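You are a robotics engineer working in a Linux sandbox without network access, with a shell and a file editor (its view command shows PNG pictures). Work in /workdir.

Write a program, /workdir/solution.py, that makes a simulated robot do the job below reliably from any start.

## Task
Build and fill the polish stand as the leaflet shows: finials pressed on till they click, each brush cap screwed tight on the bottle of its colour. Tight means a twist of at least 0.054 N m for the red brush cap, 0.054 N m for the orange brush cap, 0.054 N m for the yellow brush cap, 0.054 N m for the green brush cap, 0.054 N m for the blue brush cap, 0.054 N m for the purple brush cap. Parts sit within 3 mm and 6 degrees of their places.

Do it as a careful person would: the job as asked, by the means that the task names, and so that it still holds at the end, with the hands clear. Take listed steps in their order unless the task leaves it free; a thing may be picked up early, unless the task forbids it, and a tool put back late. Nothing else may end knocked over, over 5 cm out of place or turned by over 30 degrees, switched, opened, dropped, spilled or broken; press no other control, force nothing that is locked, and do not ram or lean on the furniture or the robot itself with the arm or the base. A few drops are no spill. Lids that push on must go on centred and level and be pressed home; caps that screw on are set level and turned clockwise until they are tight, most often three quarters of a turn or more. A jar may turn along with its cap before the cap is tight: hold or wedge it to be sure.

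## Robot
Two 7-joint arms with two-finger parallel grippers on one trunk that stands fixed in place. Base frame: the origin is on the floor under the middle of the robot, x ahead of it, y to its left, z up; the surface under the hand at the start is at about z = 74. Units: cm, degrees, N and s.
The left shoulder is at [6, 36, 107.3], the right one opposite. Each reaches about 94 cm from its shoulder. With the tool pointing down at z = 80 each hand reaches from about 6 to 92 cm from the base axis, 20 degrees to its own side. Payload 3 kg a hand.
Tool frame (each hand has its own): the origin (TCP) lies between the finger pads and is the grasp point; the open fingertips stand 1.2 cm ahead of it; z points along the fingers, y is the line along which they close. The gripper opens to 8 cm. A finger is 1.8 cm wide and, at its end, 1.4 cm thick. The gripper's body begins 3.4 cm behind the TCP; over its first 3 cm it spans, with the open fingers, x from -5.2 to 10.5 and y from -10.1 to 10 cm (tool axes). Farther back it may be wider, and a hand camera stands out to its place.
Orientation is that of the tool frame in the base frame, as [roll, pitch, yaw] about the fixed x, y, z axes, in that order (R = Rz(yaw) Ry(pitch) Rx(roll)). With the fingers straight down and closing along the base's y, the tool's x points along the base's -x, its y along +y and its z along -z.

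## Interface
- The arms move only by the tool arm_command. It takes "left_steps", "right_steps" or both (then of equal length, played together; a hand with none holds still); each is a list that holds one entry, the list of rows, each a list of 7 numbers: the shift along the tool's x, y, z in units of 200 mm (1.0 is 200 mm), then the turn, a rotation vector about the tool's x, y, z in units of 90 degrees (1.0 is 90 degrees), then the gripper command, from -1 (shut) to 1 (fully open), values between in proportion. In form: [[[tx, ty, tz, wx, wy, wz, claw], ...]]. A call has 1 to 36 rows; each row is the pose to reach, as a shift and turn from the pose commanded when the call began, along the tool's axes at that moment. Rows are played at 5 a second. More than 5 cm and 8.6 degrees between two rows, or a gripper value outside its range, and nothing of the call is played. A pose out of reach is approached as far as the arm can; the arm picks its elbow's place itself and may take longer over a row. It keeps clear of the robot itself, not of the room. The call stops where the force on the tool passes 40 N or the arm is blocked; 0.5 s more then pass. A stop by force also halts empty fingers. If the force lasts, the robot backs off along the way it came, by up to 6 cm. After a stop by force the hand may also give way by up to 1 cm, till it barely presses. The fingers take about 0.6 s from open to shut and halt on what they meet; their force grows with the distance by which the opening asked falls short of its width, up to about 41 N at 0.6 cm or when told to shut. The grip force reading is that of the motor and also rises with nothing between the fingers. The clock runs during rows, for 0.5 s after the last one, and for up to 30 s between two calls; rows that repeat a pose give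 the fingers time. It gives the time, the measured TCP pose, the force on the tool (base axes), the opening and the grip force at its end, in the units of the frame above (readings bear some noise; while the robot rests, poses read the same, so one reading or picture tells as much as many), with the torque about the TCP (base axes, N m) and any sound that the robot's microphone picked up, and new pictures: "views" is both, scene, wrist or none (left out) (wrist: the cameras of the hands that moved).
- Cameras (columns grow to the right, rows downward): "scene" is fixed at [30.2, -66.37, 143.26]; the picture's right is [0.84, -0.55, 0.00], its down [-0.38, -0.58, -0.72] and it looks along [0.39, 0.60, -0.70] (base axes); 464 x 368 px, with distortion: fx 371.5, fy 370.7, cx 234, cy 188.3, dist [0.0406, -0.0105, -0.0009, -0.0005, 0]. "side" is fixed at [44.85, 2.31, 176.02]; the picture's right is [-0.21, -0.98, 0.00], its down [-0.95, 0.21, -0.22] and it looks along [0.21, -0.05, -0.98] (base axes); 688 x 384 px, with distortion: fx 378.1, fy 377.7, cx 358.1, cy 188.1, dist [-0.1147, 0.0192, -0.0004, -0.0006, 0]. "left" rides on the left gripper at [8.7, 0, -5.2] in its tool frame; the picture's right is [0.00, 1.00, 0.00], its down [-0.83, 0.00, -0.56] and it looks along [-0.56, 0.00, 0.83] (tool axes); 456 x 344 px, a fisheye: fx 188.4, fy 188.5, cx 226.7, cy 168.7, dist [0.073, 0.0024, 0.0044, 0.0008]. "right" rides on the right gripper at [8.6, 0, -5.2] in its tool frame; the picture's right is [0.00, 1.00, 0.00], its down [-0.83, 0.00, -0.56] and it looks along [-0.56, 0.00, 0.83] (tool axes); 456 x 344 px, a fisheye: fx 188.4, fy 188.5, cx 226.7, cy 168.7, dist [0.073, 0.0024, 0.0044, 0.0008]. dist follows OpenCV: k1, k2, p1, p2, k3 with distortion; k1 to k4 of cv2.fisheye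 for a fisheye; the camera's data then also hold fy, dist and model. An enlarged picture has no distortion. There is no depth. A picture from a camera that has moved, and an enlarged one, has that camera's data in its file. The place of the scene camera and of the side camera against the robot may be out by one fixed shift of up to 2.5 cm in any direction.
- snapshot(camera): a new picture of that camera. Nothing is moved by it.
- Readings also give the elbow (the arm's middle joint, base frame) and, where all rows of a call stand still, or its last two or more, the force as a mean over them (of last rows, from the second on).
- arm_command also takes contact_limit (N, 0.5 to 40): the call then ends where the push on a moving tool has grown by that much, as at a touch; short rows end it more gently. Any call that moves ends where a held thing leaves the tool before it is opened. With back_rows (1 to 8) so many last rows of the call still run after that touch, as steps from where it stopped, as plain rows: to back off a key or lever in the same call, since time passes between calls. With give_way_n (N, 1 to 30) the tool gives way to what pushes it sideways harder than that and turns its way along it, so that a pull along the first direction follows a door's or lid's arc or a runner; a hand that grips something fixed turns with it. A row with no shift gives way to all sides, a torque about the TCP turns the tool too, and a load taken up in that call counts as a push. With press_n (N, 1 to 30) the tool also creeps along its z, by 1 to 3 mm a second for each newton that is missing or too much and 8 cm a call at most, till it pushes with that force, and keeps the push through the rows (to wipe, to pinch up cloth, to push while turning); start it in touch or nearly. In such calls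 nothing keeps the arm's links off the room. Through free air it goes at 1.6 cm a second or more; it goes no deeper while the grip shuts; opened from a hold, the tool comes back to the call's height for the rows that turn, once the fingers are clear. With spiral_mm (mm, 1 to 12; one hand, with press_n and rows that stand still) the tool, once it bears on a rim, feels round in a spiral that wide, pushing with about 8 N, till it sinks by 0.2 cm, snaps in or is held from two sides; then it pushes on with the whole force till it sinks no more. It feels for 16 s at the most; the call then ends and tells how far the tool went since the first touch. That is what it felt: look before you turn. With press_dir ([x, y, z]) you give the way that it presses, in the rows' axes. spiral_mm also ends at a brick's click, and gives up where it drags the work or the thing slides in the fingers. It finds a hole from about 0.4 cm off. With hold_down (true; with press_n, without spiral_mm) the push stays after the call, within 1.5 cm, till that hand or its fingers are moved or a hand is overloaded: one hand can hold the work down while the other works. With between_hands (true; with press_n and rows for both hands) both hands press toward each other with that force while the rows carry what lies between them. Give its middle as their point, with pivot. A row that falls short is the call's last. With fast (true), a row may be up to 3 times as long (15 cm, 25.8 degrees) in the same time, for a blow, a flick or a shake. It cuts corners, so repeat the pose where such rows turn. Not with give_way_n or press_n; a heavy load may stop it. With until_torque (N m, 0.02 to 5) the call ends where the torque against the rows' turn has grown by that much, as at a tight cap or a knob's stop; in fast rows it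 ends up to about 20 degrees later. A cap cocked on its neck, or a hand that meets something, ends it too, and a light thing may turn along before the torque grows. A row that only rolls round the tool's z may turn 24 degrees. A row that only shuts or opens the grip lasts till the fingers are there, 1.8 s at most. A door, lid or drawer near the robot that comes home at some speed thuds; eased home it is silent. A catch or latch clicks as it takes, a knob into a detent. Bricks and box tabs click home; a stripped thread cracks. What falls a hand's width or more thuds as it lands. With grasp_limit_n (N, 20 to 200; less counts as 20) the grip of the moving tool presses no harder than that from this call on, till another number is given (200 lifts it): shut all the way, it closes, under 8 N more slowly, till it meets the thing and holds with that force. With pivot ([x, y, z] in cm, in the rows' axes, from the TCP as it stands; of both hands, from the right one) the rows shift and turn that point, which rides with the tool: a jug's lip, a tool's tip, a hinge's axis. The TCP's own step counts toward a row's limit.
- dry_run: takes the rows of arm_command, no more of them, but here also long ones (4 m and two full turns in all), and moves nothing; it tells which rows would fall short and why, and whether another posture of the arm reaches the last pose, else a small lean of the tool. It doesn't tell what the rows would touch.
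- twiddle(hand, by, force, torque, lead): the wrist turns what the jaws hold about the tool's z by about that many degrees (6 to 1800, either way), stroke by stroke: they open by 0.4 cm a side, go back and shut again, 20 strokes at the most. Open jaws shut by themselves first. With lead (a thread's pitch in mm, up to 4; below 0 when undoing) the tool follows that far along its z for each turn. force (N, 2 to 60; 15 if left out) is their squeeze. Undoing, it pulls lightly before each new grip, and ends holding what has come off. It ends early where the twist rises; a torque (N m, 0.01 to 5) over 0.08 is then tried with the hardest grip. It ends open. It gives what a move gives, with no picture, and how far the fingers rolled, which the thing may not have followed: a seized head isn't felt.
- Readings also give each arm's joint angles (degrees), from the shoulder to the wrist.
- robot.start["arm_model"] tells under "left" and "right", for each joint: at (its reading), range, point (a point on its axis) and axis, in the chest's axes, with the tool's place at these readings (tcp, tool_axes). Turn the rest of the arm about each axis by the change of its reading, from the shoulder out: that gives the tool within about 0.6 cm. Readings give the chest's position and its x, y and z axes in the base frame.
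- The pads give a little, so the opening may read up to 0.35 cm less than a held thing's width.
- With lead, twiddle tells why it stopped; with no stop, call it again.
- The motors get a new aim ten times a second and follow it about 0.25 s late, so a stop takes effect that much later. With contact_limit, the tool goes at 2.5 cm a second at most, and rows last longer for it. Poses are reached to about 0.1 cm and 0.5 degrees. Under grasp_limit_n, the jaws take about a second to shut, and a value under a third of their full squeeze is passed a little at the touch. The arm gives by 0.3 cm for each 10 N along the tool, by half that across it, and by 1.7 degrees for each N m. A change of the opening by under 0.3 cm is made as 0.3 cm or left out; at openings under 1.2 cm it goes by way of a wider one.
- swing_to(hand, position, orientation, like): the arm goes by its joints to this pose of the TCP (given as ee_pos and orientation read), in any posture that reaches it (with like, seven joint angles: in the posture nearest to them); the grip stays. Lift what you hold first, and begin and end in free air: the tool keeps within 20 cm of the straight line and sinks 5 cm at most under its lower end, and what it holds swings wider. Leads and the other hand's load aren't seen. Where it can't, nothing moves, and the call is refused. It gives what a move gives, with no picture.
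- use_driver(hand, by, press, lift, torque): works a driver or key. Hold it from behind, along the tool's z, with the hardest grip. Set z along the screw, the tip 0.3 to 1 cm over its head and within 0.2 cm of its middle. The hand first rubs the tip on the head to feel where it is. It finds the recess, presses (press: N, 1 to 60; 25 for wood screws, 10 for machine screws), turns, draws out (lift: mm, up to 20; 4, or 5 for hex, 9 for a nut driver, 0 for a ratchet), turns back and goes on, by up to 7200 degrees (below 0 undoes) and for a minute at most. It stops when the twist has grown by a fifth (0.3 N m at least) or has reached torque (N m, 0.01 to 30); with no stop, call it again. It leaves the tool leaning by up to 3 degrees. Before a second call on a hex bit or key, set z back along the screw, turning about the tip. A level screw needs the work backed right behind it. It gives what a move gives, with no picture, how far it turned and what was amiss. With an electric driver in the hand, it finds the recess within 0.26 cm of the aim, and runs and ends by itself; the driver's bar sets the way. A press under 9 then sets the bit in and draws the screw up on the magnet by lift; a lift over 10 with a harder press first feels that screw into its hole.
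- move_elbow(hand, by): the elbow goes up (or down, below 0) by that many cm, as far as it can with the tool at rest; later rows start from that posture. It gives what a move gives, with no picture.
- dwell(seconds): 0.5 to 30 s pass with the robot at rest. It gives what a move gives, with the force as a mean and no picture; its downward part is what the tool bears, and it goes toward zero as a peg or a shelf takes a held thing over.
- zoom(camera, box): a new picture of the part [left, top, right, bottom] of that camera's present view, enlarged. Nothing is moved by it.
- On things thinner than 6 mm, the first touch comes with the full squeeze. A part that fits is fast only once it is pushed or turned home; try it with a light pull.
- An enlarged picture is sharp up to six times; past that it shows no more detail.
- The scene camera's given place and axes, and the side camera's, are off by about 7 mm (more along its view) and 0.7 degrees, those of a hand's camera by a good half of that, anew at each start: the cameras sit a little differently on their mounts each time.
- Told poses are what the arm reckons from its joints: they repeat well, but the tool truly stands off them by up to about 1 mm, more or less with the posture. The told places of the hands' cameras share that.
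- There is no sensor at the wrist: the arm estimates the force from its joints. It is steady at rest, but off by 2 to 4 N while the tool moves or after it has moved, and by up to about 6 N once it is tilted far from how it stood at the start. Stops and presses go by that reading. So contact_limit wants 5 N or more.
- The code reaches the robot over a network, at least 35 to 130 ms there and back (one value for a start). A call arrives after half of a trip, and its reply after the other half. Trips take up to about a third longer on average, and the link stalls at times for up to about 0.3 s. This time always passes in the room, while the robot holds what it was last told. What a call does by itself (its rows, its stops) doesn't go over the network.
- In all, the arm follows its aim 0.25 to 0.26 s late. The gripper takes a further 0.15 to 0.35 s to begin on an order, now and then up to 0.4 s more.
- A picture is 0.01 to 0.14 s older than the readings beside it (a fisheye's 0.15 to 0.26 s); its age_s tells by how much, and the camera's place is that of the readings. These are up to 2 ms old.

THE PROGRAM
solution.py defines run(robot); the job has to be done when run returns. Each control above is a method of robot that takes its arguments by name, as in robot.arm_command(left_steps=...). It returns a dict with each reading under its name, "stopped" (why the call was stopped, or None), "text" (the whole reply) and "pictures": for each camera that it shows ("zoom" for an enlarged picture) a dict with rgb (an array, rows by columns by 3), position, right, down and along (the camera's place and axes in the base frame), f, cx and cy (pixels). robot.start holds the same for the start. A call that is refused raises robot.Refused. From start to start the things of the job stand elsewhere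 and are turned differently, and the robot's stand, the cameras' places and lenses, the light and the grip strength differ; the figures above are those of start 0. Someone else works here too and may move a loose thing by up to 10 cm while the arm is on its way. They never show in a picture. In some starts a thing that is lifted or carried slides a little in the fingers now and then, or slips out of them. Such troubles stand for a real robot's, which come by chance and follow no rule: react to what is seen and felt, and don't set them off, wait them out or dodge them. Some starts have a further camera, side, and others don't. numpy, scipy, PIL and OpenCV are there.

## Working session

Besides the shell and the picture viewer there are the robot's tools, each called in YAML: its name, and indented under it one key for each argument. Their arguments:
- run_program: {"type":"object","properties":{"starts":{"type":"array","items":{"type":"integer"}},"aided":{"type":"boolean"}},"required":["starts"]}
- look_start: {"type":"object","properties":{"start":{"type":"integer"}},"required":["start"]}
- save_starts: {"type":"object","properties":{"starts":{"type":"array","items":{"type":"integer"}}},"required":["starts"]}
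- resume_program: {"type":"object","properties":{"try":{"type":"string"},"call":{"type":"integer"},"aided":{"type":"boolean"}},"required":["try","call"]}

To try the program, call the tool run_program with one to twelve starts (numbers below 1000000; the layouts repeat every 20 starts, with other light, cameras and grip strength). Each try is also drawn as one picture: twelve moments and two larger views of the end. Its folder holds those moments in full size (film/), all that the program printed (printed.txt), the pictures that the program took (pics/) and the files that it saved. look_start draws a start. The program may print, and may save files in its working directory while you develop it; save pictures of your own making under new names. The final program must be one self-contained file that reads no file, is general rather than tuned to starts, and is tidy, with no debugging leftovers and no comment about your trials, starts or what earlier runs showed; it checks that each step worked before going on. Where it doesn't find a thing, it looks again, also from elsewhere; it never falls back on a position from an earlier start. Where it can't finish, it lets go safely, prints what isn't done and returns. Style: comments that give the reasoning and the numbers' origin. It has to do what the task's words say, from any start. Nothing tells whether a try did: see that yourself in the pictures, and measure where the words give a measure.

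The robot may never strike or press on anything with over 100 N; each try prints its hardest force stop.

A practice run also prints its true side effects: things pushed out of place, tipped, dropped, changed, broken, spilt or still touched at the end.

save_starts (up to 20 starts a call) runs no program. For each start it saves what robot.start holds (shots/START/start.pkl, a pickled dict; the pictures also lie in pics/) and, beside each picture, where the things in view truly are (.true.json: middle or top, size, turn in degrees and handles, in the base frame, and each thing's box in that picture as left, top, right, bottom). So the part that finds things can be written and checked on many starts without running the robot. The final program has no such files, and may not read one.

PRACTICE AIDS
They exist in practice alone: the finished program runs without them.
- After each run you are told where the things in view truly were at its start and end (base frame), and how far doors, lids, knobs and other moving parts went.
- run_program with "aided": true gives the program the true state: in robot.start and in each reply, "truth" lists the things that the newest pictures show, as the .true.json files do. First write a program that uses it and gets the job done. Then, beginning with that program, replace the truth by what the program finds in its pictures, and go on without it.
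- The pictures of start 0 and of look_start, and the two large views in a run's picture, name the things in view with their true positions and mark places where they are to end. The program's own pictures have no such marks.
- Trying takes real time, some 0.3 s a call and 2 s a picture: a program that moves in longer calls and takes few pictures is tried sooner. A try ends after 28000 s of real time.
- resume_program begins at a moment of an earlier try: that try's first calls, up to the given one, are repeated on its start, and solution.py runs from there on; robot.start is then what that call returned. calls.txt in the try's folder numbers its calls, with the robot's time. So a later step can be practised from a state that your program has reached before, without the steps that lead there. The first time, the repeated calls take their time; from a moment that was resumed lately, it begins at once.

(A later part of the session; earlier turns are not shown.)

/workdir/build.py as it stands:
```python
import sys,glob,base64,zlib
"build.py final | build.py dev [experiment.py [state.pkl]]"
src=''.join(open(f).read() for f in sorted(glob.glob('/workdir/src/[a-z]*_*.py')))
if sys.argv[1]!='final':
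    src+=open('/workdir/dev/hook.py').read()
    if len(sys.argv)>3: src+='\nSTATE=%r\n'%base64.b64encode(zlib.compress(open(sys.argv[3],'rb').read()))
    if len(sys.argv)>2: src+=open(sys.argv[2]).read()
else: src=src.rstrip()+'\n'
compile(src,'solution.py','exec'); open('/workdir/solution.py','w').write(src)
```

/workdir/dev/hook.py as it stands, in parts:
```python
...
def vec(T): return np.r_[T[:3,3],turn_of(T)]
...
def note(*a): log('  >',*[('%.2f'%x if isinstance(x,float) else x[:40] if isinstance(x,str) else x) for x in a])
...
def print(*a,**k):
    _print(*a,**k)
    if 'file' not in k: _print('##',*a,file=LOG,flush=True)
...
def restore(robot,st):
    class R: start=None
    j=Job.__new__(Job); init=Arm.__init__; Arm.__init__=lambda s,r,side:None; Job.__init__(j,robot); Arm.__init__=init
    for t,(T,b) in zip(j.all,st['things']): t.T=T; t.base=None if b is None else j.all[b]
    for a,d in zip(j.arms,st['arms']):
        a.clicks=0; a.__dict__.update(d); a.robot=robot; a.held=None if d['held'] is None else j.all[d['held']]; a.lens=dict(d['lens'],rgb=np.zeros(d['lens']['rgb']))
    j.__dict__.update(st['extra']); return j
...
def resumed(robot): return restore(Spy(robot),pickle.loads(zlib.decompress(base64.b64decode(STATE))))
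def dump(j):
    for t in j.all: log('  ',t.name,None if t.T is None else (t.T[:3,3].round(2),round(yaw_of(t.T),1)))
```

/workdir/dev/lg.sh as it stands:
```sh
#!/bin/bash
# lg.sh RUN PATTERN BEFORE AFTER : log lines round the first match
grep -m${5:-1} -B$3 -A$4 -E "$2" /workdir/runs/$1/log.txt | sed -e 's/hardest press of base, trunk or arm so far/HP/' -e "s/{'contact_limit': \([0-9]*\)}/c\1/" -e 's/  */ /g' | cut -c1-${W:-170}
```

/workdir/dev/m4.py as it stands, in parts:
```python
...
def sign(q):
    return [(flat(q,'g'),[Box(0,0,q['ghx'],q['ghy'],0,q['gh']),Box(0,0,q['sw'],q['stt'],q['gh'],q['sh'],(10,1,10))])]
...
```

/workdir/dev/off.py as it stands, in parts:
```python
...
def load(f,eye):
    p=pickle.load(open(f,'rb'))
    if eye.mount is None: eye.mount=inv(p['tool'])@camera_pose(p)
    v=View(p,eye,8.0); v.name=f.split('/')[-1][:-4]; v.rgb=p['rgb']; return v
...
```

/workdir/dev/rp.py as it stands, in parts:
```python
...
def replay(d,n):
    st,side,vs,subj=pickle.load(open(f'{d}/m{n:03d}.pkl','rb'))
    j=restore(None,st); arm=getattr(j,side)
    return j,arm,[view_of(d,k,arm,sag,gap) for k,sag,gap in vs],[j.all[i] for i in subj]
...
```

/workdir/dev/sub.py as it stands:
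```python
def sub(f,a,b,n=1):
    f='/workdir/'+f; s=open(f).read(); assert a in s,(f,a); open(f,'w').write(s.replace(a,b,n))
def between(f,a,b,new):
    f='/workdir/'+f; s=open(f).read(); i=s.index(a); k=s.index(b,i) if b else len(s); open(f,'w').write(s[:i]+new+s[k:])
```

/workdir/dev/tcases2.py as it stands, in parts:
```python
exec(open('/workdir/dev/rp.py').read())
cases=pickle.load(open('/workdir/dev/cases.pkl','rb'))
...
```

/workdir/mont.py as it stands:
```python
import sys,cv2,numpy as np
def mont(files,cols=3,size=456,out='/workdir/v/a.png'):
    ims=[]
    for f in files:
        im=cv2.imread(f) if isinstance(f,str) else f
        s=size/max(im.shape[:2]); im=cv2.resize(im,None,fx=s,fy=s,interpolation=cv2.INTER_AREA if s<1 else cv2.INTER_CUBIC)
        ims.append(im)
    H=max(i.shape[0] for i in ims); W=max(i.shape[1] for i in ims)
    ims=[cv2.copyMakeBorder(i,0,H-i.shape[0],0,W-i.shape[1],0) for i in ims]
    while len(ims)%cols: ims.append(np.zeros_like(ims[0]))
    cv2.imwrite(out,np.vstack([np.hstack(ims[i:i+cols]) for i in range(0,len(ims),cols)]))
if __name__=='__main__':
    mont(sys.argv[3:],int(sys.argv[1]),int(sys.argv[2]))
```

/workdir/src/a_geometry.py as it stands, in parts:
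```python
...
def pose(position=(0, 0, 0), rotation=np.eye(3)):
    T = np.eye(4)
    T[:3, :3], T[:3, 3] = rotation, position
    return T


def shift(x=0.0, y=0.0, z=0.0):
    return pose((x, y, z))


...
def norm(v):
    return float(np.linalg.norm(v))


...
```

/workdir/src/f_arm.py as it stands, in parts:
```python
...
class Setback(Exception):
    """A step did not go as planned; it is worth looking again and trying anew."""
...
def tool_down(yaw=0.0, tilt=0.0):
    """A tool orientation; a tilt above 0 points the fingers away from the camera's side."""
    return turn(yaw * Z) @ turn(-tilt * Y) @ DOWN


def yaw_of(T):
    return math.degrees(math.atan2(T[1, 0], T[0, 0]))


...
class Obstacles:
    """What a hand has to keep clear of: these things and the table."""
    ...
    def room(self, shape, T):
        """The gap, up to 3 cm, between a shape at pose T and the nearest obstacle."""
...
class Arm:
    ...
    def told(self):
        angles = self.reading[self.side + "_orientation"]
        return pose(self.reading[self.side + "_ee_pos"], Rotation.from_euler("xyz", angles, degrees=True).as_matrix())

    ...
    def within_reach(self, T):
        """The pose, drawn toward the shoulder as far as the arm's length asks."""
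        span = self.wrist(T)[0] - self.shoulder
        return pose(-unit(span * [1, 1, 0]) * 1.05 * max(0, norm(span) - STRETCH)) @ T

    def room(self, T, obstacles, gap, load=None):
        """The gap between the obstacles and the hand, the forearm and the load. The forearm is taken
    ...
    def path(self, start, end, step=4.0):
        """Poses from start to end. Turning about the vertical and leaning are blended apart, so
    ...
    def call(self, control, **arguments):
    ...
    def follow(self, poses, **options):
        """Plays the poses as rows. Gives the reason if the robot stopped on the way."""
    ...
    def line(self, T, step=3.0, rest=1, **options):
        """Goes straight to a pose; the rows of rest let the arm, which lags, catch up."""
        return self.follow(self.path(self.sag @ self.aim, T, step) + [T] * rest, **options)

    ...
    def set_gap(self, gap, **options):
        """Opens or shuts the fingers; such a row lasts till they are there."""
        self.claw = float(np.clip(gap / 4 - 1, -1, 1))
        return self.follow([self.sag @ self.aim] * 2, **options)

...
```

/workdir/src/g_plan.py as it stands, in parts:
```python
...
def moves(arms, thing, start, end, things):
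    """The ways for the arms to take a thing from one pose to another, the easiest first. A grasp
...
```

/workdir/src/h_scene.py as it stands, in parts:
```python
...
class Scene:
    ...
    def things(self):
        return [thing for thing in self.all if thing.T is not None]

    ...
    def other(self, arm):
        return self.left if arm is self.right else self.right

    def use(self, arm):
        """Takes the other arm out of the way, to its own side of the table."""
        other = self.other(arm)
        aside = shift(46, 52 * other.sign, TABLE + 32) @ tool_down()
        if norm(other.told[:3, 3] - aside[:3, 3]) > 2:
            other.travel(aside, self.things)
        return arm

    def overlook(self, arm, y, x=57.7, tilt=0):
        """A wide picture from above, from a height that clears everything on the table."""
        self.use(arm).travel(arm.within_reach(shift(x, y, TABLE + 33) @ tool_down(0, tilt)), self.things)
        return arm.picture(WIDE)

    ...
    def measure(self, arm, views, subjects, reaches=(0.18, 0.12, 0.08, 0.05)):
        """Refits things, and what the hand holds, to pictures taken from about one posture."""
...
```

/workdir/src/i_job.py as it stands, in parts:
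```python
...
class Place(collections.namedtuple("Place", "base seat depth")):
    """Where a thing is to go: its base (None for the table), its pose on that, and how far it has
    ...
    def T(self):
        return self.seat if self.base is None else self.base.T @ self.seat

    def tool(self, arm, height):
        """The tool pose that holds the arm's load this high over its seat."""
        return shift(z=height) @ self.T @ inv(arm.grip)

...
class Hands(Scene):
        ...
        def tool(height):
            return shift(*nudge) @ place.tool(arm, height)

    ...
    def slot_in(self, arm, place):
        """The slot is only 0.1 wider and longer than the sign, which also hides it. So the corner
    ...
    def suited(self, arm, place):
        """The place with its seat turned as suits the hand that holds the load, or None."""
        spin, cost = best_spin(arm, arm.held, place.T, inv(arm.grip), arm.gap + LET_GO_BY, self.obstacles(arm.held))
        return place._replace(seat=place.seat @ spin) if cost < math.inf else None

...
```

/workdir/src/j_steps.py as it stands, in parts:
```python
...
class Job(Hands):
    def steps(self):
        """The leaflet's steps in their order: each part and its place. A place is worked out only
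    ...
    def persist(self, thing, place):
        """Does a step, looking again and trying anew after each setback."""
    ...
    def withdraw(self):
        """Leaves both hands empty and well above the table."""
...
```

```bash
cd /workdir && for f in runs/*/log.txt; do awk -v f=$f '/==== STEP/{s=$3" "$4} /> plan/{p=$3" "$4; n++} /left the tool/{print f, "pick#"n, p, $1, $2, $5,$6,$7}' $f; done; grep -c "" runs/*/log.txt | wc -l; grep -E "^[0-9]+ [0-9]+ l " runs/033_start104/log.txt | sed 's/  */ /g' | cut -c1-200 | head -24
```

```text
runs/030_start90/log.txt pick#18 blue cap 611 1375 [89.15, 13.95, 90.67]
runs/033_start104/log.txt pick#10 red bottle 297 556 [52.88, -2.76, 82.68]
runs/033_start104/log.txt pick#14 orange bottle 444 842 [55.62, -4.07, 86.64]
runs/033_start110/log.txt pick#11 orange bottle 259 463 [54.79, 10.73, 84.8]
51
1 3 l 13 [45.94, 52.02, 106.04] [180.0, 0.0, 180.0] F [-0.5, -1.2, 0.0] g 8.01 0.2 
16 33 l 10 [57.66, 28.03, 106.97] [180.0, 0.0, 180.0] F [1.1, 0.8, 0.6] g 8.01 0.0 
18 36 l 11 [57.71, -1.37, 107.02] [180.0, 0.0, 180.0] F [-0.8, -1.6, -0.6] g 8.01 0.1 
20 38 l 7 [67.93, -0.03, 107.01] [-179.8, 25.0, -179.8] F [0.2, -1.6, -1.5] g 8.01 0.1 
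22 64 l 17 [58.83, 7.84, 96.34] [-179.8, -24.9, -120.3] F [-0.5, -0.1, -1.1] g 8.01 0.1 
24 68 l 18 [41.86, 12.95, 96.84] [-179.9, 15.1, 160.0] F [-1.5, -2.0, -2.1] g 8.01 0.1 
26 72 l 16 [59.42, 12.78, 96.03] [180.0, -5.1, 80.0] F [0.4, -0.7, 0.3] g 8.01 0.0 
28 81 l 17 [46.0, 52.03, 106.01] [-179.8, -0.1, 179.7] F [0.3, -1.4, -1.3] g 8.01 0.0 
289 542 l 2 [45.98, 52.01, 106.01] [-179.9, 0.0, -180.0] F [-1.4, -1.5, 1.7] g 3.78 0.0 
290 547 l 18 [49.99, -0.11, 83.19] [-180.0, -0.1, 88.7] F [0.2, -2.1, -1.1] g 3.78 0.1 
292 549 l 3 {'contact_limit': 10} [49.99, 0.12, 80.81] [-180.0, -0.1, 89.2] F [-1.0, -0.3, 1.3] g 3.78 0.0 
293 551 l 11 {'contact_limit': 10} [49.96, 0.17, 77.29] [-180.0, -0.1, 89.2] F [0.0, -2.0, -0.6] g 3.78 0.1 
294 553 l 2 [49.95, 0.17, 77.3] [-180.0, -0.1, 89.2] F [0.0, -1.7, -0.5] g 2.55 43.2 
296 555 l 8 [49.95, 0.15, 82.72] [-180.0, -0.1, 89.2] F [0.3, -1.3, -1.9] g 1.12 42.2 
297 556 l 11 [52.88, -2.76, 82.68] [-180.0, -0.1, 111.1] F [-0.2, -2.0, -1.4] g 0.0 33.4 stopped in row 3 (left hand): the held thing left the tool; the commanded pose is now the measured one
298 558 l 2 [52.88, -2.75, 82.7] [-180.0, 0.0, 111.1] F [0.5, -2.4, -0.1] g 0.8 0.1 
299 560 l 10 {'contact_limit': 15} [52.87, -2.74, 86.7] [-180.0, 0.0, 111.1] F [0.4, -0.8, -0.9] g 0.8 0.0 
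300 565 l 18 [45.96, 52.09, 105.99] [-179.8, 0.0, -180.0] F [0.4, -1.5, 0.1] g 0.8 0.1 
366 694 l 2 [45.97, 52.06, 106.0] [-179.8, 0.1, -180.0] F [-0.6, -2.7, -1.4] g 3.81 0.1 
367 699 l 18 [54.03, -0.27, 83.41] [-179.9, 0.1, 89.4] F [-1.4, -1.2, -1.7] g 3.81 0.0 
369 700 l 3 {'contact_limit': 10} [54.04, -0.17, 80.92] [-179.9, 0.1, 89.4] F [0.2, -0.6, -0.3] g 3.81 0.1 
370 703 l 11 {'contact_limit': 10} [54.0, -0.12, 77.44] [-179.9, 0.1, 89.4] F [-0.9, -1.8, 0.7] g 3.81 0.1 
371 705 l 2 [53.99, -0.12, 77.44] [-179.9, 0.1, 89.9] F [-1.0, -2.7, 1.2] g 2.55 42.7 
373 707 l 8 [53.99, -0.07, 82.93] [-179.9, 0.1, 89.9] F [1.6, -2.2, -0.8] g 2.55 43.5 
```

```bash
cd /workdir && grep -h -o -E "(left|right) hand out of reach.*" runs/033_*/log.txt | sed 's/approached as far as the arm can//' | cut -c1-200 | sort | uniq -c; W=330 dev/lg.sh 033_start102 "out of reach" 8 12;  W=330 dev/lg.sh 033_start108 "out of reach" 4 2; W=200 dev/lg.sh 033_start102 "no free way" 8 3 
```

```text
      4 left hand out of reach, : row 1 (row 1: joint 1 at its end (1 is at the shoulder); short by 3.3 cm and 1.0 degrees)
      1 left hand out of reach, : row 1 (row 1: joint 1 at its end (1 is at the shoulder); short by 3.4 cm and 1.0 degrees)
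      1 left hand out of reach, : row 6 (row 6: joint 1 at its end (1 is at the shoulder); short by 3.5 cm and 1.0 degrees)
      1 right hand out of reach, : row 1 (row 1: joint 6 at its end (1 is at the shoulder); short by 0.7 cm and 0.0 degrees)
      1 right hand out of reach, : row 1 (row 1: joint 6 at its end (1 is at the shoulder); short by 3.2 cm and 0.0 degrees)
      1 right hand out of reach, : row 10 (row 10: joint 1 at its end (1 is at the shoulder); short by 0.9 cm and 0.0 degrees)
      1 right hand out of reach, : row 2 (row 2: joint 1 at its end (1 is at the shoulder); short by 1.0 cm and 3.0 degrees)
      1 right hand out of reach, : row 2 (row 2: joint 1 at its end (1 is at the shoulder); short by 1.3 cm and 3.0 degrees)
      1 right hand out of reach, : row 2 (row 2: joint 6 at its end (1 is at the shoulder); short by 2.0 cm and 0.0 degrees)
      1 right hand out of reach, : row 2 (row 2: joint 6 at its end (1 is at the shoulder); short by 2.7 cm and 0.0 degrees)
      1 right hand out of reach, : row 2 (row 2: joint 6 at its end (1 is at the shoulder); short by 3.1 cm and 0.0 degrees)
      1 right hand out of reach, : row 2 (row 2: joint 6 at its end (1 is at the shoulder); short by 3.3 cm and 0.0 degrees)
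      1 right hand out of reach, : row 3 (row 3: joint 6 at its end (1 is at the shoulder); short by 0.1 cm and 3.0 degrees)
      1 right hand out of reach, : row 3 (row 3: joint 6 at its end (1 is at the shoulder); short by 0.4 cm and 0.0 degrees)
561 1337 l 1 [67.03, 8.67, 103.16] [179.7, 52.5, 91.4] F [-3.0, 0.0, 3.2] g 1.55 0.1 
 > confirm sign 0.86 [-0.24 -0.11 -0. -0. -0. 0.36]
 measure [148] sag [-0.02 0.02 -0.02] sign 0.83/80 [ 0.05 0.06 -0.22]
563 1345 l 17 c10 [80.96, 9.2, 93.54] [179.7, 52.5, 91.4] F [-4.8, -1.0, 4.5] g 1.55 0.1 
564 1347 l 11 c10 [81.0, 9.19, 90.08] [179.7, 52.5, 91.4] F [-4.5, -0.4, 5.7] g 1.55 0.1 
565 1348 l 2 [81.0, 9.19, 90.08] [179.7, 52.5, 91.4] F [-4.5, -0.4, 5.7] g 1.55 0.1 
566 1350 l 2 [81.01, 9.2, 90.08] [179.5, 52.5, 91.2] F [-4.0, -0.3, 5.7] g 0.4 35.8 
567 1354 l 15 [81.02, 9.23, 95.6] [179.7, 52.4, 91.4] F [-4.0, -0.8, 1.0] g 0.4 36.1 
568 1356 l 7 [76.23, -7.15, 95.56] [179.7, 52.5, 88.6] F [-4.8, -0.3, 3.3] g 0.4 35.7 left hand out of reach, approached as far as the arm can: row 6 (row 6: joint 1 at its end (1 is at the shoulder); short by 3.5 cm and 1.0 degrees)
## Setback at the sign: the left hand was stopped: out of reach.
569 1358 l 10 c15 [76.19, -7.09, 99.53] [179.6, 52.4, 88.5] F [-3.8, -0.4, 1.1] g 0.4 36.2 
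570 1359 l 2 [76.12, -7.25, 99.5] [179.6, 52.4, 88.5] F [-4.5, 0.0, 1.8] g 0.4 36.1 left hand out of reach, approached as far as the arm can: row 1 (row 1: joint 1 at its end (1 is at the shoulder); short by 3.4 cm and 1.0 degrees)
## Setback at the sign: the left hand was stopped: out of reach.
571 1360 l 2 [76.06, -7.37, 99.57] [179.6, 52.4, 88.5] F [-4.4, 0.0, 1.8] g 0.4 35.4 left hand out of reach, approached as far as the arm can: row 1 (row 1: joint 1 at its end (1 is at the shoulder); short by 3.3 cm and 1.0 degrees)
## Setback at the sign: the left hand was stopped: out of reach.
572 1361 l 2 [76.01, -7.45, 99.53] [179.6, 52.4, 88.5] F [-4.1, -0.1, 1.9] g 0.4 35.6 left hand out of reach, approached as far as the arm can: row 1 (row 1: joint 1 at its end (1 is at the shoulder); short by 3.3 cm and 1.0 degrees)
## Setback at the sign: the left hand was stopped: out of reach.
573 1362 l 2 [76.02, -7.44, 99.54] [179.6, 52.4, 88.5] F [-4.1, 0.0, 1.8] g 0.4 35.8 left hand out of reach, approached as far as the arm can: row 1 (row 1: joint 1 at its end (1 is at the shoulder); short by 3.3 cm and 1.0 degrees)
## Setback at the sign: the left hand was stopped: out of reach.
574 1363 l 2 [75.96, -7.55, 99.51] [179.6, 52.4, 88.5] F [-3.0, 0.0, 2.9] g 0.4 35.9 left hand out of reach, approached as far as the arm can: row 1 (row 1: joint 1 at its end (1 is at the shoulder); short by 3.3 cm and 1.0 degrees)
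## Setback at the sign: the left hand was stopped: out of reach.
 > plan well bar right [ 3. -0. 1.5 127.28 127.28 0. ] 2.11
157 363 l 15 [45.94, 52.0, 106.04] [179.9, -0.3, 179.8] F [-0.2, -0.4, 0.5] g 7.99 0.0 
158 364 r 2 [45.96, -52.05, 105.95] [-180.0, 0.1, -179.9] F [-1.0, -0.3, 1.4] g 4.62 0.0 
159 369 r 20 [51.76, 4.52, 84.65] [180.0, -0.1, -23.1] F [-0.2, 0.0, 2.0] g 4.62 0.1 
160 370 r 6 [52.28, 9.0, 83.02] [-179.9, 0.2, -10.9] F [-0.3, -0.2, 0.3] g 4.62 0.1 right hand out of reach, approached as far as the arm can: row 2 (row 2: joint 1 at its end (1 is at the shoulder); short by 1.3 cm and 3.0 degrees)
## Setback at the well bar: the right hand was stopped: out of reach.
161 371 r 2 [52.26, 9.01, 83.04] [-179.9, 0.1, -10.9] F [-0.2, -0.1, 1.1] g 5.3 0.1 
 > confirm purple cap 0.90 [ 0.05 -0.01 -0. 0. -0. -0. ]
 measure [125] sag [-0.06 -0.07 -0.02] purple cap 0.90/44 [0.06 0.03 0.08]
469 1056 r 3 c10 [74.1, 9.07, 83.52] [-179.8, 25.1, -149.4] F [2.5, 0.1, -1.7] g 2.97 0.0 
470 1059 r 11 c10 [74.09, 9.03, 79.96] [-179.8, 25.1, -149.4] F [0.3, 1.8, -1.0] g 2.97 0.1 
471 1061 r 2 [74.09, 9.03, 79.96] [-179.8, 25.1, -149.4] F [0.3, 1.9, -1.1] g 1.65 35.8 
 measure [126] sag [-0.03 -0.08 -0.01] purple cap 1.00/22 [-0.03 -0.01 -0.04]
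 > grip [ 0.02 0.05 -0.12 -0.08 0.11 0.05]
473 1063 r 8 [74.04, 9.05, 85.55] [-179.8, 25.1, -149.4] F [1.3, 1.5, -2.4] g 1.65 35.9 
## Setback at the purple cap: no free way for the right hand.
474 1066 r 10 c15 [74.01, 9.02, 89.57] [-179.8, 25.1, -149.4] F [0.7, 0.3, -1.3] g 1.65 36.0 
475 1068 r 3 [74.41, 0.74, 89.58] [179.8, 25.2, -147.6] F [0.1, 0.8, -1.7] g 1.65 36.3 
476 1070 r 5 [74.39, 0.67, 84.24] [179.9, 25.1, -147.6] F [0.7, 0.3, 0.4] g 1.65 36.7 
```

```bash
cd /workdir && cat dev/ik.py | head -50; python3 - <<'E'
import pickle,glob
s=pickle.load(open(sorted(glob.glob('/workdir/shots/*/start.pkl'))[0],'rb'))
for side in('left','right'):
    m=s['arm_model'][side]
    print(side,{k:v for k,v in m.items() if k!='joints'} if isinstance(m,dict) else '')
    for j in m['joints']: print(j)
E
```

```text
"offline numeric IK on the told arm model"
import numpy as np,pickle
from scipy.spatial.transform import Rotation as R
class Kin:
    def __init__(s,side,start=None):
        st=start or pickle.load(open('/workdir/shots/0/start.pkl','rb')); m=st['arm_model'][side]
        s.at=np.radians(m['at']); s.rng=np.radians(m['range']); s.p=np.array(m['point'])+st['chest position']; s.a=np.array(m['axis']); s.a/=np.linalg.norm(s.a,axis=1)[:,None]
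        s.tcp=np.array(m['tcp'])+st['chest position']; s.R=np.array(m['tool_axes']).T
    def fk(s,q):
        N=len(q); Rm=np.tile(np.eye(3),(N,1,1)); t=np.zeros((N,3)); P=[];A=[]
        for i in range(7):
            P.append(Rm@s.p[i]+t); A.append(Rm@s.a[i])
            r=R.from_rotvec(np.outer(q[:,i]-s.at[i],s.a[i])).as_matrix()
            t=t+(Rm@(s.p[i]-r@s.p[i])[...,None])[...,0]; Rm=Rm@r
        return Rm@s.tcp+t,Rm@s.R,np.stack(P,1),np.stack(A,1)
    def solve(s,T,q,it=60,margin=0):
        q=q.copy(); lo,hi=s.rng[:,0]+np.radians(margin),s.rng[:,1]-np.radians(margin)
        for _ in range(it):
            p,Rm,P,A=s.fk(q)
            e=np.c_[(T[...,:3,3]-p)/30,R.from_matrix(T[...,:3,:3]@Rm.transpose(0,2,1)).as_rotvec()]
            J=np.concatenate([np.cross(A,p[:,None]-P)/30,A],2).transpose(0,2,1)
            for k in range(2):
                d=(J.transpose(0,2,1)@np.linalg.solve(J@J.transpose(0,2,1)+1e-3*np.eye(6),e[...,None]))[...,0]
                blk=((q<=lo)&(d<0))|((q>=hi)&(d>0)); J=J*~blk[:,None,:]
            d*=np.minimum(1,0.3/(abs(d).max(1,keepdims=True)+1e-9)); q=np.clip(q+d,lo,hi)
        p,Rm,P,A=s.fk(q)
        return q,np.linalg.norm(T[...,:3,3]-p,axis=1)+30*R.from_matrix(T[...,:3,:3]@Rm.transpose(0,2,1)).magnitude(),P
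left {'at': [2.62, -0.21, 1.25, 129.24, 0.0, 50.98, 3.89], 'range': [[-164.0, 164.0], [-99.0, 99.0], [-164.0, 164.0], [6.0, 174.0], [-164.0, 164.0], [-33.0, 179.0], [-209.0, 119.0]], 'point': [[6.0, 36.0, 0.0], [6.0, 36.0, 0.0], [5.88, 36.01, 31.6], [14.11, 35.45, 31.63], [49.06, 33.09, 13.86], [49.06, 33.09, 13.86], [57.84, 32.49, 3.16]], 'axis': [[0.0, 0.0, -1.0], [0.0458, 0.999, 0.0], [0.0037, -0.0002, -1.0], [0.0675, 0.9977, 0.0001], [-0.7751, 0.0524, 0.6297], [0.0675, 0.9977, 0.0001], [0.0002, -0.0001, 1.0]], 'slides': [False, False, False, False, False, False, False], 'tcp': [57.84, 32.49, -6.84], 'tool_axes': [[-1.0, -0.0003, 0.0002], [-0.0003, 1.0, 0.0001], [-0.0002, 0.0001, -1.0]]}Traceback (most recent call last):
  File "<stdin>", line 6, in <module>
KeyError: 'joints'
```

```bash
cd /workdir && cat > /tmp/j.py <<'E'
import pickle,glob,numpy as np
np.set_printoptions(precision=0,suppress=True,linewidth=200)
for d in sorted(glob.glob('runs/033_*')):
    Q={0:[],1:[]}
    for f in sorted(glob.glob(d+'/m*.pkl')):
        st=pickle.load(open(f,'rb'))[0]
        for i,a in enumerate(st['arms']): Q[i].append(a['reading'][a['side']+'_joint angles'])
    for i in (0,1):
        q=np.array(Q[i]); print(d[-3:],'RL'[i],'min',q.min(0),'max',q.max(0),'last',q[-1])
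E
python3 /tmp/j.py
```

```text
100 R min [-143.  -37.  -28.   66.  -37.    6.  -77.] max [ 47.  64. 155. 150.  44.  70.  39.] last [-95.  18. 116. 144. -30.  21.  13.]
100 L min [ -32.  -22.  -24.   70.  -85.   16. -119.] max [ 38.  58.  44. 144.   4.  84.  53.] last [-18. -19.  -4. 141.  -2.  58. -21.]
101 R min [ 17.  15. -34.  94.  -6.  13. -92.] max [ 48.  52. -20. 150.  42.  50.   1.] last [ 48.  29. -28. 127.  28.  30.   1.]
101 L min [  7. -22. -27. 141. -11.  59. -13.] max [  7. -22. -27. 141. -11.  59. -13.] last [  7. -22. -27. 141. -11.  59. -13.]
102 R min [ -16.  -21.  -26.   68.  -18.   -7. -150.] max [ 58.  67.  19. 153.  39.  59.  19.] last [ 16.  15.  10. 115.  -2.  25.  -4.]
102 L min [ -13.  -89. -102.   66.  -38.   16.  -85.] max [150.  55.  24. 141.  45.  63.   1.] last [150. -89. -96.  69. -38.  56. -68.]
103 R min [ -50.  -33.  -53.   70.  -29.    6. -122.] max [ 67.  64.  35. 142.  49.  64.  12.] last [-50. -22.  27. 141.  11.  59. -31.]
103 L min [-20. -20. -16.  71. -24.  17. -69.] max [ 32.  56.  28. 141.   8.  63.  30.] last [ 17.  13.  27. 119. -24.  26.  30.]
104 R min [   9.  -27.  -45.   81.  -22.   14. -148.] max [ 68.  56.   7. 146.  37.  62.  23.] last [ 31.  36.   5. 119.  30.  18. -82.]
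104 L min [   4.  -22.  -29.   68.  -16.   25. -137.] max [ 54.  57.  16. 141.  16.  59.  30.] last [  6. -22. -27. 141. -11.  59. -13.]
105 R min [  -2.   23.  -13.   75.    8.   17. -104.] max [ 48.  58.  -6. 140.  13.  52. -56.] last [ 48.  23.  -6. 140.   8.  17. -56.]
105 L min [-45. -21. -20. 141.  -8.  58. -29.] max [ -0. -20.  22. 141.   9.  59. -15.] last [-45. -21.  22. 141.   9.  59. -29.]
106 R min [  5.  27. -26.  77. -14. -18. -83.] max [ 38.  59.  -6. 132.  30.  50.  -3.] last [ 26.  28.  -6. 132.  24. -18.  -9.]
106 L min [ -1. -21. -20. 141.  -8.  59. -16.] max [ -1. -21. -20. 141.  -8.  59. -16.] last [ -1. -21. -20. 141.  -8.  59. -16.]
107 R min [   1.   22.  -32.   69.   11.   19. -108.] max [ 43.  61. -10. 140.  40.  55.   5.] last [ 43.  35. -27. 116.  27.  35.   5.]
107 L min [ -1. -20. -19. 141.  -8.  59. -16.] max [ -1. -20. -19. 141.  -8.  59. -16.] last [ -1. -20. -19. 141.  -8.  59. -16.]
108 R min [  -4.   26.  -47.   53.  -11.   27. -143.] max [ 59.  67.  -4. 128.  47.  56. -17.] last [ 44.  36. -40. 113.  33.  43. -40.]
108 L min [-15. -20. -18. 141.  -7.  59. -20.] max [ -3. -20.  -6. 141.  -2.  59. -16.] last [-15. -20.  -6. 141.  -2.  59. -20.]
109 R min [   5.  -71. -143.   68.  -64.   11.  -85.] max [146.  66.   1. 141.  36.  78.  39.] last [ 53. -50. -64. 137. -45.  76.  14.]
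109 L min [ -16.  -24.  -36.   70.  -32.   19. -153.] max [ 49.  54.  37. 142.  16.  64.  25.] last [ 33.  14.   8. 116.   5.  25. -13.]
110 R min [  10.  -27.  -44.   57.  -78.   -2. -104.] max [ 51.  70.   6. 141.  20.  80.  78.] last [ 24.   2.   6. 133. -10.  20.  15.]
110 L min [ -18.  -21.  -28.   62.  -45.    9. -159.] max [ 58.  68.  42. 156.  28.  68.  46.] last [-18. -18.  -4. 140.  -2.  59. -21.]
111 R min [  -2.  -20.  -28.   66.  -25.   -6. -140.] max [ 56.  65.  17. 156.  38.  59.  47.] last [ 20.  26.  -6. 130.  -4.  11.  18.]
111 L min [ -5. -21. -23.  77. -20.  32. -47.] max [ 37.  52.  19. 141.  -3.  59.  41.] last [  2. -21. -23. 141.  -9.  59. -15.]
```

```bash
cd /workdir && python3 - <<'E'
import cv2,glob
from mont import mont
fs=[glob.glob(f'shots/{k}/pics/*scene*.png')[0] for k in (0,1,2,3,4,5,6,7,8,9,10,11)]
mont([cv2.imread(f) for f in fs],4,400)
E
```

```text
(no output)
```

View /workdir/v/a.png

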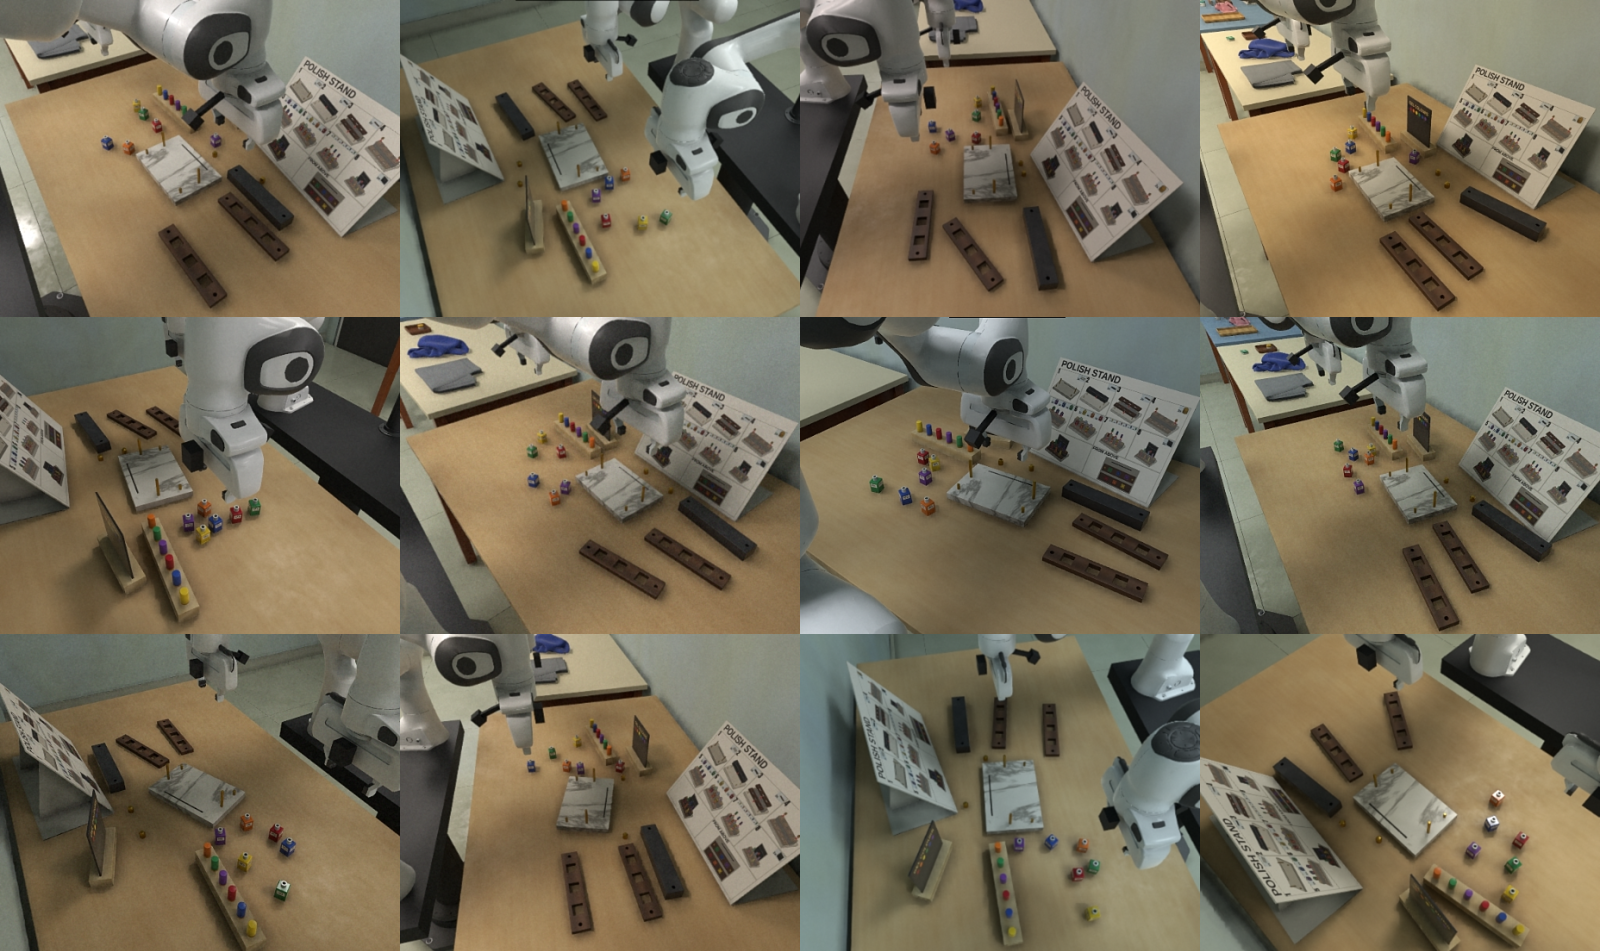

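```bash
cd /workdir && W=200 dev/lg.sh 033_start109 "no free way" 5 1; cat > /tmp/t.py <<'E'
exec(open('/workdir/dev/rp.py').read())
for d,n in (('runs/033_start102',126),('runs/033_start109',int(sys.argv[1]))):
    j,arm,views,subj=replay(d,n); thing=subj[0]; j.measure(arm,views,subj)
    arm.held,arm.grip=thing,inv(arm.tool)@thing.T
    start=shift(z=5.5)@arm.tool
    place=Place(j.bottles[thing.colour],shift(z=CAP_RESTS),NECK_TOP+STEM-CAP_RESTS)
    place=j.suited(arm,place); T=place.tool(arm,place.depth+1.5)
    obs=Obstacles([t for t in j.things if t is not thing])
    print(thing.name,'start',start[:3,3],start[:3,2],yaw_of(start),'end',T[:3,3],T[:3,2],yaw_of(T),[arm.room(e,obs,arm.gap,thing) for e in (start,T)])
    for rise in (0,2,4,7,10,14,18,23,28):
        route=[start,*(arm.within_reach(shift(z=max(start[2,3],T[2,3])+rise-e[2,3])@e) for e in (start,T)),T]
        print(rise,[round(min(arm.room(arm.within_reach(P),obs,arm.gap,thing) for P in arm.path(*leg,1.5)),2) for leg in zip(route,route[1:])])
E
python3 /tmp/t.py $(grep -B4 -m1 "no free way" runs/033_start109/log.txt | grep -o "measure \[[0-9]*" | tail -1 | tr -dc 0-9)
```

```text
 > seated yellow bottle 0.98 [-0.04 0.07 0.02 0.05 -0.49 0.02]
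== saved 11 call 273
==== STEP orange cap cpu 86
 > plan orange cap right [ -0.05 -0.09 2.69 -83.33 144.33 10.97] 0.73
274 480 r 2 [56.23, -22.29, 84.62] [-179.9, 15.3, 161.8] F [0.0, -2.3, -0.2] g 2.92 0.0 
## Setback at the orange cap: no free way for the right hand.
275 483 r 2 [56.23, -22.29, 84.62] [-179.9, 15.3, 161.8] F [0.1, -2.3, 0.0] g 3.61 0.2 Traceback (most recent call last):
  File "/tmp/t.py", line 2, in <module>
    for d,n in (('runs/033_start102',126),('runs/033_start109',int(sys.argv[1]))):
                                                                   ~~~~~~~~^^^
IndexError: list index out of range
```

```bash
cd /workdir && grep -B8 -m1 "no free way" runs/033_start109/log.txt | grep -o "measure \[[0-9]*"; cat > /tmp/t.py <<'E'
exec(open('/workdir/dev/rp.py').read())
def show(arm,start,T,obs,thing):
    print('start',start[:3,3],start[:3,2],yaw_of(start),'end',T[:3,3],T[:3,2],yaw_of(T),[arm.room(e,obs,arm.gap,thing) for e in (start,T)])
    for rise in (0,2,4,7,10,14,18,23,28):
        route=[start,*(arm.within_reach(shift(z=max(start[2,3],T[2,3])+rise-e[2,3])@e) for e in (start,T)),T]
        print(rise,[round(min(arm.room(arm.within_reach(P),obs,arm.gap,thing) for P in arm.path(*leg,1.5)),2) for leg in zip(route,route[1:])])
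j,arm,views,subj=replay('runs/033_start102',126); thing=subj[0]; j.measure(arm,views,subj)
arm.held,arm.grip=thing,inv(arm.tool)@thing.T
place=Place(j.bottles[thing.colour],shift(z=CAP_RESTS),NECK_TOP+STEM-CAP_RESTS)
place=j.suited(arm,place); T=place.tool(arm,place.depth+1.5)
show(arm,shift(z=5.5)@arm.tool,T,Obstacles([t for t in j.things if t is not thing]),thing)
j=restore(None,pickle.load(open('runs/033_start109/st_11.pkl','rb'))); arm=j.right; thing=j.caps['orange']
place=Place(j.bottles[thing.colour],shift(z=CAP_RESTS),NECK_TOP+STEM-CAP_RESTS)
mv=next(moves(j.arms,thing,thing.T,place.T,j.things)); arm.reading['right_finger_gap']=2.92
show(arm,arm.tool,arm.within_reach(shift(z=6)@mv.tools[0]),Obstacles(j.things),None)
E
python3 /tmp/t.py
```

```text
measure [78
start [74.07  8.92 85.46] [ 0.37  0.21 -0.91] -149.43341509062756 end [ 68.72 -26.37  91.16] [ 0.23  0.36 -0.91] -122.79302696531082 [np.float64(1.1604755979186394), np.float64(1.5000000000000062)]
0 [np.float64(1.02), np.float64(-0.01), np.float64(1.5)]
2 [np.float64(1.07), np.float64(1.0), np.float64(1.5)]
4 [np.float64(1.03), np.float64(3.0), np.float64(1.5)]
7 [np.float64(1.03), np.float64(3.0), np.float64(1.5)]
10 [np.float64(1.02), np.float64(3.0), np.float64(1.5)]
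14 [np.float64(1.03), np.float64(3.0), np.float64(1.5)]
18 [np.float64(1.01), np.float64(3.0), np.float64(1.5)]
23 [np.float64(1.02), np.float64(3.0), np.float64(1.5)]
28 [np.float64(1.01), np.float64(3.0), np.float64(1.5)]
start [ 56.16 -22.27  84.62] [ 0.25 -0.08 -0.96] 161.8079506795914 end [75.58  3.23 86.09] [ 0.13  0.22 -0.97] -119.99999999999727 [np.float64(2.2725575309230335), np.float64(1.1453479181457702)]
0 [np.float64(3.0), np.float64(0.33), np.float64(1.15)]
2 [np.float64(3.0), np.float64(1.18), np.float64(1.15)]
4 [np.float64(3.0), np.float64(2.55), np.float64(1.08)]
7 [np.float64(3.0), np.float64(3.0), np.float64(1.07)]
10 [np.float64(3.0), np.float64(3.0), np.float64(1.07)]
14 [np.float64(3.0), np.float64(3.0), np.float64(1.07)]
18 [np.float64(3.0), np.float64(3.0), np.float64(1.05)]
23 [np.float64(3.0), np.float64(3.0), np.float64(1.07)]
28 [np.float64(3.0), np.float64(3.0), np.float64(1.06)]
```

```bash
cd /workdir && python3 - <<'E'
exec(open('/workdir/dev/sub.py').read())
between('src/f_arm.py','    def travel(','    def set_gap(','''    def route(self, T, obstacles):
        """The legs of a way to a pose over whatever stands between, no higher than it takes to
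        clear that by 1.5 cm, or failing that by 0.3 cm."""
        def room(P):
            return self.room(self.within_reach(P), obstacles, self.gap, self.held)

        start = self.sag @ self.aim
        at_ends = min(room(start), room(T))
        at_ends -= 0.05 + 0.25 * abs(at_ends)
        routes = [[start, T]] + [
            [start, *(self.within_reach(shift(z=max(start[2, 3], T[2, 3]) + rise - end[2, 3]) @ end)
                      for end in (start, T)), T] for rise in (0, 2, 4, 7, 10, 14, 18, 23, 28)]
        short = norm(start[:3, 3] - T[:3, 3]) < 3
        for margin, route in itertools.product((1.5, 0.3), routes):
            # Only the way up and the way down may pass as near to things as the two ends lie.
            upright = min(margin, at_ends)
            margins = [upright, margin, upright] if len(route) > 2 else [upright if short else margin]
            legs = list(zip(route, route[1:]))
            if all(room(P) >= least for leg, least in zip(legs, margins) for P in self.path(*leg, 1.5)):
                return [leg for leg in legs if not np.allclose(*leg, atol=0.01)]
        raise Setback(f"no free way for the {self.side} hand")

    def travel(self, T, things):
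        """Goes to a pose by a way that is free of these things."""
        legs = self.route(T, Obstacles([thing for thing in things if thing is not self.held]))
        for leg in legs:
            poses = [self.within_reach(P) for P in self.path(*leg)]
            stopped = self.follow(poses + poses[-1:] * (3 if leg is legs[-1] else 0))
            if stopped:
                raise Setback(f"the {self.side} hand was stopped: {stopped}")
        # At rest in free air the arm is within 0.1 of its aim, unless a stop has muddled that.
        if norm((self.told - self.aim)[:3, 3]) > 0.17:
            note("resync", (self.told - self.aim)[:3, 3])
            self.aim = self.told

    @property
    def wound(self):
        """With the upper arm upright, the first and third joints share an axis, and they can wind
        up against each other till one is at its stop."""
        span = self.told[:3, 3] - self.shoulder
        return abs(self.reading[self.side + "_joint angles"][0] + math.degrees(math.atan2(span[1], span[0]))) > 70

    def park(self, things):
        """Goes to its own side of the table. The upper arm is nearly upright there, so the joints
        can be unwound with hardly a move of the hand."""
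        aside = shift(57, 62 * self.sign, TABLE + 31) @ tool_down()
        if norm(self.tool[:3, 3] - aside[:3, 3]) > 2:
            self.travel(aside, things)
        if self.wound:
            note("unwind", self.side, np.array(self.reading[self.side + "_joint angles"]))
            with contextlib.suppress(Setback):
                self.call("swing_to", hand=self.side, position=self.reading[self.side + "_ee_pos"],
                          orientation=self.reading[self.side + "_orientation"],
                          like=self.robot.start[self.side + "_joint angles"])
            self.aim = self.told
            note("unwound", np.array(self.reading[self.side + "_joint angles"]))

''')
between('src/h_scene.py','    def use(','    def overlook(','''    def use(self, arm):
        """Makes an arm ready for work and takes the other one out of the way."""
        self.other(arm).park(self.things)
        if arm.wound:
            arm.park(self.things)
        return arm

''')
between('src/i_job.py','''        for _ in range(3):
            if 0.15 <''','    def slot_in(','''        for _ in range(3):
            height = arm.held.T[2, 3] - place.T[2, 3]
            if height > 0.15 and (height < place.depth - 0.4 or not stopped):
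                stopped = arm.line(tool(0), 0.25, contact_limit=18)
                note("deep", vec(inv(place.T) @ arm.held.T))

''')
E
cat > dev/x11.py <<'E'
JOINTS=True
def run(robot):
    j=resumed(robot); r=robot.start
    for a in j.arms: a.reading=r; a.aim=a.told
    a=j.left; a.claw=-1; a.held=j.sign; j.sign.base=None
    a.grip=GRIP(j); j.sign.T=a.tool@a.grip
    class R: pass
    a.robot.start=dict(r,**{'left_joint angles':[2.6,-.2,1.2,129.2,0,51,3.9]})
    place=list(j.steps())[-1][1]
    j.persist(j.sign,place); j.withdraw()
def GRIP(j):
    return inv(shift(z=-9.5)@j.left.tool@np.eye(4))@j.sign.T if 0 else inv(pose([81.01,9.2,90.08],Rotation.from_euler('xyz',[179.5,52.5,91.2],degrees=True).as_matrix()))@j.sign.T
E
python3 - <<'E'
import pickle
st=pickle.load(open('/workdir/runs/033_start102/m148.pkl','rb'))[0]; pickle.dump(st,open('/tmp/st.pkl','wb'))
E
python3 build.py dev dev/x11.py /tmp/st.pkl
```

```text
(no output)
```

resume_program:
  try: "033_start102"
  call: 570

```text
start 102: the program ran to its end; ended at 1423 s after 31 calls; force stops 0; side effects: none; picture: runs/036_start102/film.png
truly, at the start (base frame, cm): marble slab middle [67.9, -20.0, 78.0], turned -93.0 degrees; riser block middle [78.4, -48.5, 75.7], turned -90.0 degrees; well bar middle [47.4, -37.0, 74.7], turned -93.0 degrees; well bar middle [60.5, -47.7, 74.7], turned -60.0 degrees; colour sign middle [81.3, 2.8, 82.6], turned -89.0 degrees; red polish bottle middle [65.1, -3.7, 76.3], turned -123.0 degrees; orange polish bottle middle [50.3, -7.4, 76.3], turned -122.0 degrees; yellow polish bottle middle [67.2, 18.8, 76.3], turned -69.0 degrees; green polish bottle middle [66.0, 9.4, 76.3], turned -126.0 degrees; blue polish bottle middle [49.2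, 4.4, 76.3], turned -94.0 degrees; purple polish bottle middle [55.7, -1.2, 76.3], turned -63.0 degrees; brass finial middle [79.1, -17.2, 74.9], turned -115.0 degrees; brass finial middle [79.3, -22.1, 74.9], turned -89.0 degrees; red brush cap middle [74.2, 13.4, 77.8], turned -88.0 degrees; orange brush cap middle [74.6, 0.8, 77.8], turned -88.0 degrees; yellow brush cap middle [73.8, 21.8, 77.8], turned -88.0 degrees
truly, at the end (base frame, cm): marble slab middle [67.9, -20.0, 78.0], turned -93.0 degrees; riser block middle [69.1, -20.1, 77.9], turned -93.0 degrees; well bar middle [62.9, -19.8, 76.9], turned -93.0 degrees; well bar middle [69.1, -20.0, 80.3], turned -93.0 degrees; colour sign middle [74.1, -20.3, 82.8], turned -93.0 degrees; red polish bottle middle [63.2, -13.8, 78.5], turned 87.0 degrees; orange polish bottle middle [62.9, -19.8, 78.5], turned 177.0 degrees; yellow polish bottle middle [62.6, -25.8, 78.5], turned -92.0 degrees; green polish bottle middle [69.4, -14.1, 81.9], turned 177.0 degrees; blue polish bottle middle [69.1, -20.0, 81.9], turned -92.0 degrees; purple polish bottle middle [68.8, -26.1, 81.9], turned -93.0 degrees; brass finial middle [68.6, -29.9, 82.0], turned 152.0 degrees; brass finial middle [69.5, -10.3, 82.0], turned 178.0 degrees; red brush cap middle [63.2, -13.8, 80.2], turned 89.0 degrees; orange brush cap middle [62.9, -19.8, 80.2], turned 104.0 degrees; yellow brush cap middle [62.6, -25.8, 80.2], turned 119.0 degrees
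```

```bash
cd /workdir && sed -e 's/  */ /g' runs/036_start102/log.txt | cut -c1-200 | head -24
```

```text
1 1361 r 7 [56.98, -61.94, 105.08] [-179.9, -0.1, 179.9] q [-10 5 -17 115 2 60 -28] e [16.2, -40.28, 138.02] F [-0.7, 2.6, -0.8] g 3.46 0.0 
2 1366 l 20 [56.79, 61.99, 105.14] [-180.0, 0.1, 180.0] q [ 77 -42 -90 112 -44 74 3] e [9.2, 58.42, 130.9] F [-1.2, -1.6, 0.7] g 0.4 35.6 
3 1367 l 2 [56.91, 61.96, 105.12] [-180.0, 0.2, 179.9] q [ 77 -42 -90 112 -44 74 3] e [9.3, 58.4, 130.78] F [-2.0, -1.2, 1.0] g 0.4 35.7 
 > unwind left [ 77. -42. -89.7 112.4 -44.1 73.6 2.6]
4 1371 l swing_to {'hand': 'left', 'position': [56.91, 61.96, 105.12], 'orientation': [-180.0, 0.2, 179.9], 'like': [2.6, -0.2, 1.2, 129.2, 0, 51, 3.9]} [56.97, 61.98, 105.11] [-179.9, 0.0, 179.6] q [
 > unwound [-19.1 5.2 -8.1 115. 0.9 59.8 -28.1]
5 1376 l 20 [74.59, -13.88, 104.99] [178.8, 52.2, 86.7] q [ 14 53 27 59 33 51 -82] e [33.8, 25.08, 120.51] F [-3.4, -0.6, 2.1] g 0.4 35.8 
6 1378 l 6 [74.67, -13.86, 93.44] [178.8, 52.2, 86.7] q [ 14 61 28 60 34 44 -90] e [35.4, 24.77, 116.07] F [-3.5, -0.7, 3.4] g 0.4 36.1 
 > resync [ 0.4 0.05 -0.03]
7 dry_run every row is in reach
8 1381 r 12 [58.62, -28.07, 102.09] [-179.9, 25.0, -152.5] q [ 10 -7 -2 142 21 22 -37] e [10.5, -35.4, 139.61] F [0.8, 1.6, -1.1] g 3.46 0.1 
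 > in hand 0.55 140.70
 > slid? -111.21 48.53 0.84 [-0.25 -0.07 0.32 -0.23 0.18 0.2 ]
 measure [3, 1] sag [-0.06 -0. 0.01] slab 0.97/79 [0.07 0.03 0.17] riser 0.93/34 [0.06 0. 0.13] well bar 0.64/24 [0.23 0.08 0.14] well bar 0.67/109 [0.04 0.06 0.24]
 measure [3, 1] sag [-0.06 -0.01 0.02] slab 0.97/78 [-0.01 -0. -0. ] riser 0.93/38 [-0.03 -0. -0.01] well bar 0.62/24 [ 0.04 0.01 -0.02] well bar 0.65/109 [-0. 0.01 0.04]
12 1389 l 8 [74.47, -12.49, 92.43] [-179.5, 60.0, 87.8] q [ 8 63 35 64 40 43 -99] e [36.3, 27.11, 115.81] F [-4.4, -0.4, 2.9] g 0.4 36.2 
13 1392 l 13 {'contact_limit': 8} [74.47, -12.48, 91.01] [-179.6, 60.0, 87.8] q [ 8 64 35 64 40 43 -100] e [36.41, 27.0, 115.01] F [-4.4, -0.6, 5.9] g 0.4 36.0 
 > peck 0 [ 0.08 -0.04 0.03 -0.28 -0.3 0.03] None
14 1394 l 8 [74.42, -11.35, 90.96] [-179.9, 61.1, 87.4] q [ 6 63 36 66 41 42 -102] e [36.59, 28.11, 115.49] F [-4.5, -6.0, 3.7] g 0.4 36.0 
15 1396 l 4 [74.45, -11.74, 91.01] [-179.8, 58.6, 87.5] q [ 8 63 34 65 39 43 -100] e [36.39, 27.31, 115.61] F [-3.8, -2.5, 2.5] g 0.4 36.0 
16 1397 l 4 [74.41, -12.34, 91.05] [-179.9, 56.2, 87.5] q [ 10 63 32 64 37 43 -97] e [36.1, 26.5, 115.6] F [-3.9, -3.2, 3.5] g 0.4 35.8 
17 1398 l 4 [74.41, -12.78, 91.09] [-179.8, 54.3, 87.5] q [ 11 63 31 63 36 43 -94] e [35.9, 25.8, 115.5] F [-2.9, -2.2, 2.7] g 0.4 35.7 
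18 1400 l 4 [74.39, -13.31, 91.06] [-179.9, 52.2, 87.4] q [ 13 63 29 61 34 44 -92] e [35.7, 25.09, 115.3] F [-4.4, -1.3, 3.1] g 0.4 35.9 
19 1401 l 3 [74.4, -13.58, 91.03] [-179.7, 51.2, 87.6] q [ 14 63 28 60 33 44 -90] e [35.6, 24.69, 115.12] F [-3.9, -1.5, 3.8] g 0.4 35.6 
```

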